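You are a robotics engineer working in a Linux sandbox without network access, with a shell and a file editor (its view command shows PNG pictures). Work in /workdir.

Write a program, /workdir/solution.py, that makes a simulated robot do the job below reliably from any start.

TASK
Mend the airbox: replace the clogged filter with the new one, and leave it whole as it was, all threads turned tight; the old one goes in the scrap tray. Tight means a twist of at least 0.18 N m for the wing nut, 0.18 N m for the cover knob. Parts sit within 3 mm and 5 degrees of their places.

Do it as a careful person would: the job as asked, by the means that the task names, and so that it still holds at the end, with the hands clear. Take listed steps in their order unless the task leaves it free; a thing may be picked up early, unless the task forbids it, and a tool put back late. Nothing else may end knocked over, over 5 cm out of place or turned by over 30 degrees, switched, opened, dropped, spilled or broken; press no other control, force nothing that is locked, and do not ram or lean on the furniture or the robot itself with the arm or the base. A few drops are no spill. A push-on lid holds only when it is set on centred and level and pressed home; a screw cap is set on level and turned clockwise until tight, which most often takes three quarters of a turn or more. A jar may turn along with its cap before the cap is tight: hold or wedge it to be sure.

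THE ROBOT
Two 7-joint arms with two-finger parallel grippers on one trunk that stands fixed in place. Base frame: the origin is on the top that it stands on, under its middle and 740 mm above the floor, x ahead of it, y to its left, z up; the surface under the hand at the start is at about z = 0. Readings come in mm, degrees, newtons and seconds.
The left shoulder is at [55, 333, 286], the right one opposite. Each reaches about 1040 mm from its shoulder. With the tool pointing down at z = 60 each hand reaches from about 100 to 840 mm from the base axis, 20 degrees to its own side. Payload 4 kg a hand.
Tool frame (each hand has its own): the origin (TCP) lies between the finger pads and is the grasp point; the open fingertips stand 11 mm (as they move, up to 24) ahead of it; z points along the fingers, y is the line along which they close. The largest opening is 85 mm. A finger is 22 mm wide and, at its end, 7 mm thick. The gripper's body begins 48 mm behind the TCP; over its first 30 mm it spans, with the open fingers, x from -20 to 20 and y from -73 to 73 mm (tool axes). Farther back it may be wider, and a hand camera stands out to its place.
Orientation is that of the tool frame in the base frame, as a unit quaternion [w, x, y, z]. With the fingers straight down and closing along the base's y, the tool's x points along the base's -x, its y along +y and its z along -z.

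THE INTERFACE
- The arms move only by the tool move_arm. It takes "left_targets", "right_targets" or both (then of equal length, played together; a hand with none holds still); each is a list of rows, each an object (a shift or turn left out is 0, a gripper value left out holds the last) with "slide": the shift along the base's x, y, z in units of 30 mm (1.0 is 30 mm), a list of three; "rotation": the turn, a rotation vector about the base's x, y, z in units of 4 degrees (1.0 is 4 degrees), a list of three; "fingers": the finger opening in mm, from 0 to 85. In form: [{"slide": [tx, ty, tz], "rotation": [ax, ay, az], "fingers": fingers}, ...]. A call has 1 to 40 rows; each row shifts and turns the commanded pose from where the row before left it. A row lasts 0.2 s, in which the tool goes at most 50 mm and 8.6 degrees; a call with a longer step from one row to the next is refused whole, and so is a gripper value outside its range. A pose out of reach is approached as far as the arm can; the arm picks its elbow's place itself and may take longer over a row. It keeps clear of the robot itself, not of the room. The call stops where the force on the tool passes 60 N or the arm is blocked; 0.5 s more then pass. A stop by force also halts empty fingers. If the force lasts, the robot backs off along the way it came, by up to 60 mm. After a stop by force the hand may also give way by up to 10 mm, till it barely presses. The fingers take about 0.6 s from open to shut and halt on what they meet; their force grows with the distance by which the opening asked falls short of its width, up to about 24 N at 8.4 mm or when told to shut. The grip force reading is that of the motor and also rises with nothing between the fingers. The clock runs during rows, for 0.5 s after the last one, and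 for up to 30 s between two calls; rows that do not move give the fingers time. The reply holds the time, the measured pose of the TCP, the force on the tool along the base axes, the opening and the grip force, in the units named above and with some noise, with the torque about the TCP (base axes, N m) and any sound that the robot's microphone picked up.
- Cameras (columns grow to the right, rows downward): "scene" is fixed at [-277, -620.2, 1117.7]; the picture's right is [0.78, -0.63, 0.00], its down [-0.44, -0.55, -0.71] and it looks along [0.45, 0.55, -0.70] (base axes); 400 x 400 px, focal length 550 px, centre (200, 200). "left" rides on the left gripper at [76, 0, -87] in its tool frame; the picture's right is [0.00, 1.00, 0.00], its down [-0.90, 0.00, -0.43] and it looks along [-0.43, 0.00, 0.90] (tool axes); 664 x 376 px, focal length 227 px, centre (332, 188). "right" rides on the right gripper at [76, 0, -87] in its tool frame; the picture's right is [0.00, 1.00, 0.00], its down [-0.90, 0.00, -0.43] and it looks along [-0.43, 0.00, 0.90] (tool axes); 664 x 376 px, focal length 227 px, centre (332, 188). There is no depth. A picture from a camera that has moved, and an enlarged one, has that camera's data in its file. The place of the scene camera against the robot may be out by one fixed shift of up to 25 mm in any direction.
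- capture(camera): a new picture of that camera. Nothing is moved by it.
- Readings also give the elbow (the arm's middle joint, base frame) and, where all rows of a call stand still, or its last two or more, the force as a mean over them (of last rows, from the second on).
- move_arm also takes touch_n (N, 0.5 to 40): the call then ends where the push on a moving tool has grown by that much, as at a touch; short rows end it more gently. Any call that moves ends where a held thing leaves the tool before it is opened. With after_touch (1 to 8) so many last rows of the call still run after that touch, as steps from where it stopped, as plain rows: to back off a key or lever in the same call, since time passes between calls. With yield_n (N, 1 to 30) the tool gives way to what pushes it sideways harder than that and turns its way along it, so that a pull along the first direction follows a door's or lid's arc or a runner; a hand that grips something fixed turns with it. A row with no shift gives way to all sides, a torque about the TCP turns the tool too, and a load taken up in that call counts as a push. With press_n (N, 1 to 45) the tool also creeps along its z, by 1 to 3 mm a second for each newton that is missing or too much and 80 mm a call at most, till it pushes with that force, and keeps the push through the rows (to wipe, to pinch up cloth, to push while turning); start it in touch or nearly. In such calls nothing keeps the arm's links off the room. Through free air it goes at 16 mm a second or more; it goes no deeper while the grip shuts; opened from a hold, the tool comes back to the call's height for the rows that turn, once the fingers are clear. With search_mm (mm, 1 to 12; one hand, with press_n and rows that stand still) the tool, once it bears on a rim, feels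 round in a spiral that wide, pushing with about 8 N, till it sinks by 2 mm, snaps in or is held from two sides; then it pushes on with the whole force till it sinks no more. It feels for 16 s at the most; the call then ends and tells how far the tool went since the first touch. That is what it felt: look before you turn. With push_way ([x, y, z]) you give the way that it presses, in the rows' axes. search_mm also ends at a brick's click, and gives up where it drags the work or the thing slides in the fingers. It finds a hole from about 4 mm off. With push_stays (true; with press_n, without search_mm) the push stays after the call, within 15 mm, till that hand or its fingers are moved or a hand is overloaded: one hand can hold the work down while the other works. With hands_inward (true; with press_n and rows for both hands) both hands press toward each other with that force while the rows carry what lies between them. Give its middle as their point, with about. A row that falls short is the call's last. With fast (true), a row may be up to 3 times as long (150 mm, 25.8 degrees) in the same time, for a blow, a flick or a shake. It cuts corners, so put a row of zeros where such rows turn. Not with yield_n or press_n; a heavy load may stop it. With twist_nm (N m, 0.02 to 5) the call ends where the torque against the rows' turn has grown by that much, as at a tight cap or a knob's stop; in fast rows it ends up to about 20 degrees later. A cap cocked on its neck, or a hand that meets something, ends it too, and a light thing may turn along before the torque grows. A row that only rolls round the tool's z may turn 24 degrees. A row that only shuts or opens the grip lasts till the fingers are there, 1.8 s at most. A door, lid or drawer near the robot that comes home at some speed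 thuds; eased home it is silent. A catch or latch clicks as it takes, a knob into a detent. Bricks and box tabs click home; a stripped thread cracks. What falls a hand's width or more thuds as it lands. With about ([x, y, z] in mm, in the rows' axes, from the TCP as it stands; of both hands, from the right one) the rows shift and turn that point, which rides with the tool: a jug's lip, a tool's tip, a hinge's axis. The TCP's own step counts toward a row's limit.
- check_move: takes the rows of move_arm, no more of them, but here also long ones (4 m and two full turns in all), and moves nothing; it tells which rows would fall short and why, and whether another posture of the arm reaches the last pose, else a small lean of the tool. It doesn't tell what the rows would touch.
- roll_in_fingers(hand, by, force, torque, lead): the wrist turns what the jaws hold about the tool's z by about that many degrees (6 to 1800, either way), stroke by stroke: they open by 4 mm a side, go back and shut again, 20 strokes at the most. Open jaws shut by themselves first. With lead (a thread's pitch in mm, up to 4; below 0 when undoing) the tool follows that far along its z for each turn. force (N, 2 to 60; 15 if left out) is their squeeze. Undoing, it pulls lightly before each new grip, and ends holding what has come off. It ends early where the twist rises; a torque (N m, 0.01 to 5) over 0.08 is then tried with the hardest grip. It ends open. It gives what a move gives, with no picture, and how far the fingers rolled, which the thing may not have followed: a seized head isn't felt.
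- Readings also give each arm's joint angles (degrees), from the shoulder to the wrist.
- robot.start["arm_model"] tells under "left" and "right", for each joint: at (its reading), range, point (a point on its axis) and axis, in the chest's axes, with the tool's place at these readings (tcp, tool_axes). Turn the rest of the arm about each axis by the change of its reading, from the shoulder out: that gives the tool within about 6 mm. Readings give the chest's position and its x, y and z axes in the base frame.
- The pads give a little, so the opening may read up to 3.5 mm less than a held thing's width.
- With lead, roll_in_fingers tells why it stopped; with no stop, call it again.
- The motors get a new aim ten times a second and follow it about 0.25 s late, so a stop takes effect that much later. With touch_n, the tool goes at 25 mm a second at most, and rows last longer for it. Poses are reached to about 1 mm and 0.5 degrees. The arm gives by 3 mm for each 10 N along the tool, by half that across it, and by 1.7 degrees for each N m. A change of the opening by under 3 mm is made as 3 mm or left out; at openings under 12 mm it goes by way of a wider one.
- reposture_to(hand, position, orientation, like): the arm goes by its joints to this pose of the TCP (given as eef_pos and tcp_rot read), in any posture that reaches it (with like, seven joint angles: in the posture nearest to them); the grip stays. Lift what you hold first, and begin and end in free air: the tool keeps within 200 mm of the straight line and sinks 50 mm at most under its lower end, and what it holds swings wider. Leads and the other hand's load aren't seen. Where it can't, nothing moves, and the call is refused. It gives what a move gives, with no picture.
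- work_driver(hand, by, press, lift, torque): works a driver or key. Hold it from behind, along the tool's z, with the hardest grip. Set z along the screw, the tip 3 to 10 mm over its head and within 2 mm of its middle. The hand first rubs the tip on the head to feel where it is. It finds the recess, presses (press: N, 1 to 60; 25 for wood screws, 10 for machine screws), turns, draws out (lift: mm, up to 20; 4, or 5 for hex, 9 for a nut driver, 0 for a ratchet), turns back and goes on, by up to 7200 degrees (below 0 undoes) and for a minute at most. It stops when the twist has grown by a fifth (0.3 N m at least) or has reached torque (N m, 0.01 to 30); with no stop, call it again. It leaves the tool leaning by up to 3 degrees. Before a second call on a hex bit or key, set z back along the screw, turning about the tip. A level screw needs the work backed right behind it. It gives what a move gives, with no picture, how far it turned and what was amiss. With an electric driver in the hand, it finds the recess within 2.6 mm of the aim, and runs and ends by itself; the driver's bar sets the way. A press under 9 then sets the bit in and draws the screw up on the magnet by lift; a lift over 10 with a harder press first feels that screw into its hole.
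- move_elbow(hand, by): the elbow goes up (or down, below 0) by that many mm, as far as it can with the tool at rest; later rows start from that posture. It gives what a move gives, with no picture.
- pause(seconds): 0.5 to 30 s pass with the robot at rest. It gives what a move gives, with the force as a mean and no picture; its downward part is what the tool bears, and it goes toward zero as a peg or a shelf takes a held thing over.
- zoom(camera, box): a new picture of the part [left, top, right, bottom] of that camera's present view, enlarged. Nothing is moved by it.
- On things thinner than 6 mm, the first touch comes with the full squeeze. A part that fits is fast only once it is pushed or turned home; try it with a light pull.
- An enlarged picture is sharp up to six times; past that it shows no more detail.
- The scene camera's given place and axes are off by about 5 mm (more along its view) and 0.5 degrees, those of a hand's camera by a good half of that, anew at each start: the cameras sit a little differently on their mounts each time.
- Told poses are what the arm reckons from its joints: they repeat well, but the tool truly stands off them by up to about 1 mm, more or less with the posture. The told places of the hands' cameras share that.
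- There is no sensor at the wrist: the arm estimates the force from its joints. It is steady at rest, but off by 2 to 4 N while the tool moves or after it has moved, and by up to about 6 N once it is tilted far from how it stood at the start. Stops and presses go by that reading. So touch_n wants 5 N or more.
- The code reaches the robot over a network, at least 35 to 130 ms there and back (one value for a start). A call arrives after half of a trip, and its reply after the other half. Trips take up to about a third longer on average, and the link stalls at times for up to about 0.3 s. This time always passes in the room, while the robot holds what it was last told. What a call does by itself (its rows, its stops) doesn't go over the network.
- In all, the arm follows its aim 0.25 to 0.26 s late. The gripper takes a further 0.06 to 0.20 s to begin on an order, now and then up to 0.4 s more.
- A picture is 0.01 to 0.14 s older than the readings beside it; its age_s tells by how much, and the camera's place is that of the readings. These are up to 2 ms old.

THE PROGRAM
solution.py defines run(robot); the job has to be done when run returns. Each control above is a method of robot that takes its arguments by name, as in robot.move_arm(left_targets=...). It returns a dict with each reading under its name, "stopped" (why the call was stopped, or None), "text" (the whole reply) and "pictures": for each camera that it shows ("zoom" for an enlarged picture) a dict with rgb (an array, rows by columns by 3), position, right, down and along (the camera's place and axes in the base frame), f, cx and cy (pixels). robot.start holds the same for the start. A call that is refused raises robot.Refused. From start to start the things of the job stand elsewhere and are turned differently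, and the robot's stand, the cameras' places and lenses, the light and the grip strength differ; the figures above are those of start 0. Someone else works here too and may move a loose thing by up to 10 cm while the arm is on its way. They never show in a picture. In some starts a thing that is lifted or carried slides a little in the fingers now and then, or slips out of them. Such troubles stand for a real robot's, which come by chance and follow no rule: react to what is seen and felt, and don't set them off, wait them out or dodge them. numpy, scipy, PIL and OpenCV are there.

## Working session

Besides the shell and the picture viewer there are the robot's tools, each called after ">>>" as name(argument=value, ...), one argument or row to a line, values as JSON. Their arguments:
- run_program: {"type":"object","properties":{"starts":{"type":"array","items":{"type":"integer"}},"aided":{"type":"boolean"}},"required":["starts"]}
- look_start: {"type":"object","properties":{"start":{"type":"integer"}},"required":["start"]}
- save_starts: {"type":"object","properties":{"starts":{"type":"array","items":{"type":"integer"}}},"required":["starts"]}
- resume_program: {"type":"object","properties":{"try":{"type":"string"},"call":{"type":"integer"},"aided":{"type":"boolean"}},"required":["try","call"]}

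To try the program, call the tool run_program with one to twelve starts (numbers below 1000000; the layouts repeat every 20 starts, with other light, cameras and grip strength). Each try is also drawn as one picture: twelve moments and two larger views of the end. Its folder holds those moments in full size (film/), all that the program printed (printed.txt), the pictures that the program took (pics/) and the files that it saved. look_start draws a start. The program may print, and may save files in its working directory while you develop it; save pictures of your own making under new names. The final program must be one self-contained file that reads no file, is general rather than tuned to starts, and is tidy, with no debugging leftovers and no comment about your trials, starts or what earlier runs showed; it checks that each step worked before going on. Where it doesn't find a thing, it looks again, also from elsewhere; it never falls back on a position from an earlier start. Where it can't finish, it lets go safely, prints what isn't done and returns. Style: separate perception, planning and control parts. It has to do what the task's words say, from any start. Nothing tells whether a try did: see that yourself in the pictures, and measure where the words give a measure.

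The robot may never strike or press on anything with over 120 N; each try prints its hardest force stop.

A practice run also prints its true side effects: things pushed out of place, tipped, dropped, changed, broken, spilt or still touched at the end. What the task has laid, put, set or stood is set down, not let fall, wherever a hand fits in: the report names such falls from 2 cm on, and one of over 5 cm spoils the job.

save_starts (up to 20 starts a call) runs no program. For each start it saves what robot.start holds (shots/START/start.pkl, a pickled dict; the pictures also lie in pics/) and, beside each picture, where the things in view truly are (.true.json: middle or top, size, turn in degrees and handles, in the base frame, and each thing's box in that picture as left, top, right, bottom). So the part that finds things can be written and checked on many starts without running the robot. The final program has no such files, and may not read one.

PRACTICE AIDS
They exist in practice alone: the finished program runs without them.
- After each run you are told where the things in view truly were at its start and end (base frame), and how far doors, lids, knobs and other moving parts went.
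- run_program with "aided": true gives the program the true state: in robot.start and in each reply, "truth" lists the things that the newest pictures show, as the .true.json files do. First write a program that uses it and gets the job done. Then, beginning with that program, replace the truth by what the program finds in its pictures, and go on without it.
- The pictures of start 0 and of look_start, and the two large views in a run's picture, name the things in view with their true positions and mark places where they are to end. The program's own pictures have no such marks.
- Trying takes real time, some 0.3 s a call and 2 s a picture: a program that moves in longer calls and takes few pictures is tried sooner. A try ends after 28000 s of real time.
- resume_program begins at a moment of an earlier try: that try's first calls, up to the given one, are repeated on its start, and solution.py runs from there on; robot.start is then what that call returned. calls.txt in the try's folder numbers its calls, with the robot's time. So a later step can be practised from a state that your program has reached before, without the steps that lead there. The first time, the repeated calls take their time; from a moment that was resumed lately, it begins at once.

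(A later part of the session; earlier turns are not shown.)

View /workdir/dev/v.png

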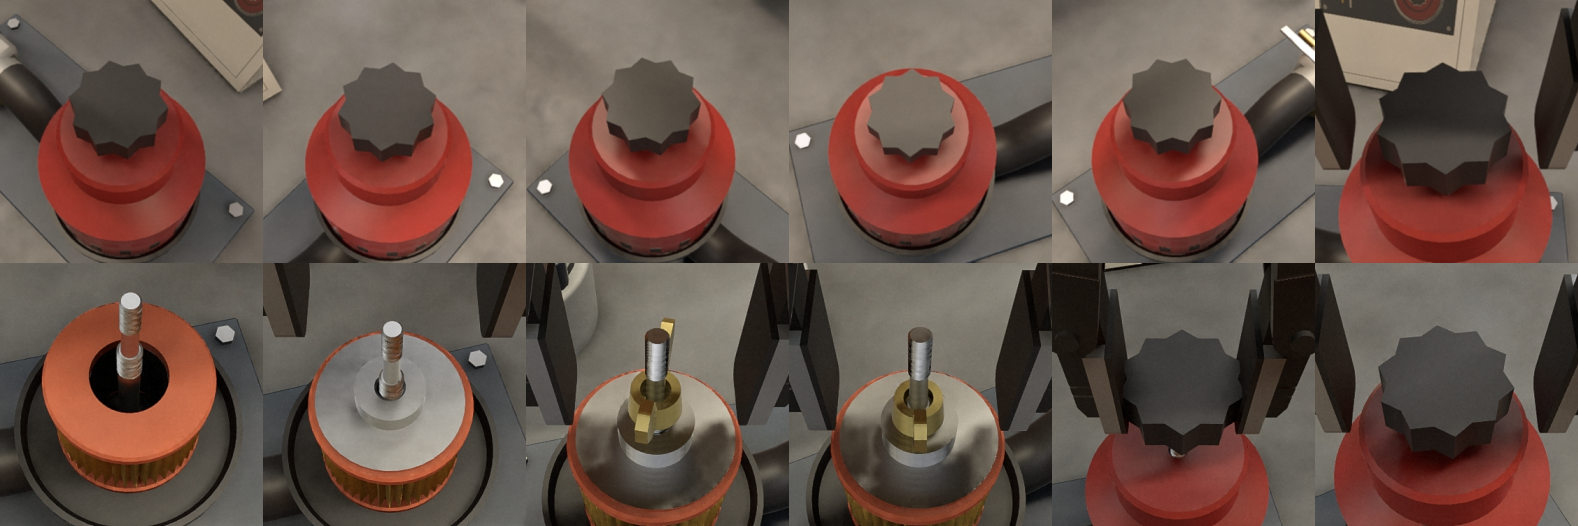

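View /workdir/runs/060_start330/film.png

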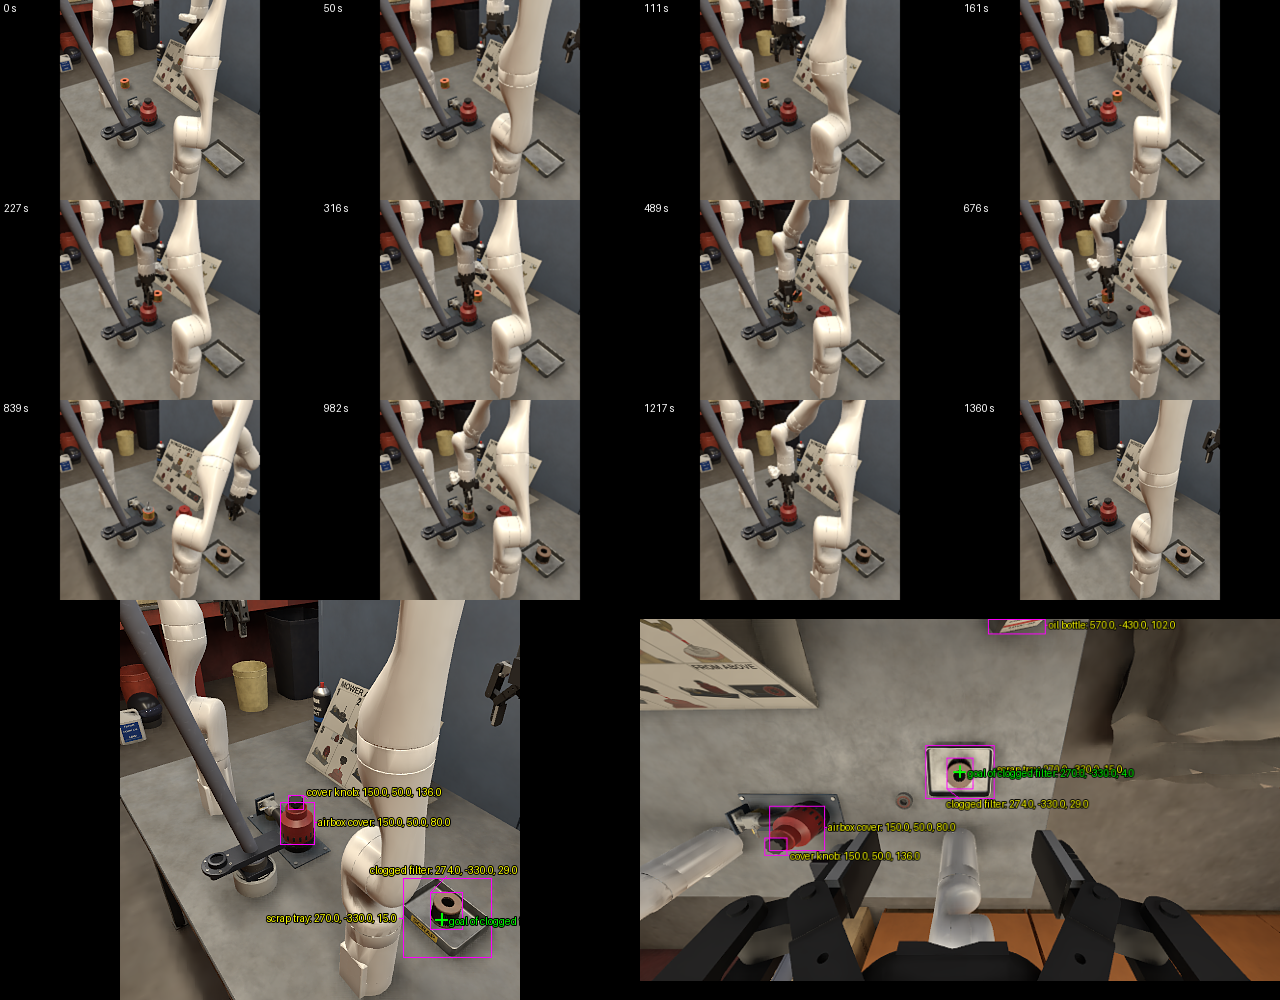

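```bash
cd /workdir; cmp solution.py dev/clean.py && cmp solution.py dev/banked_060.py && tail -3 solution.py
```

```text
def run(robot):
    Job(robot).run()
```

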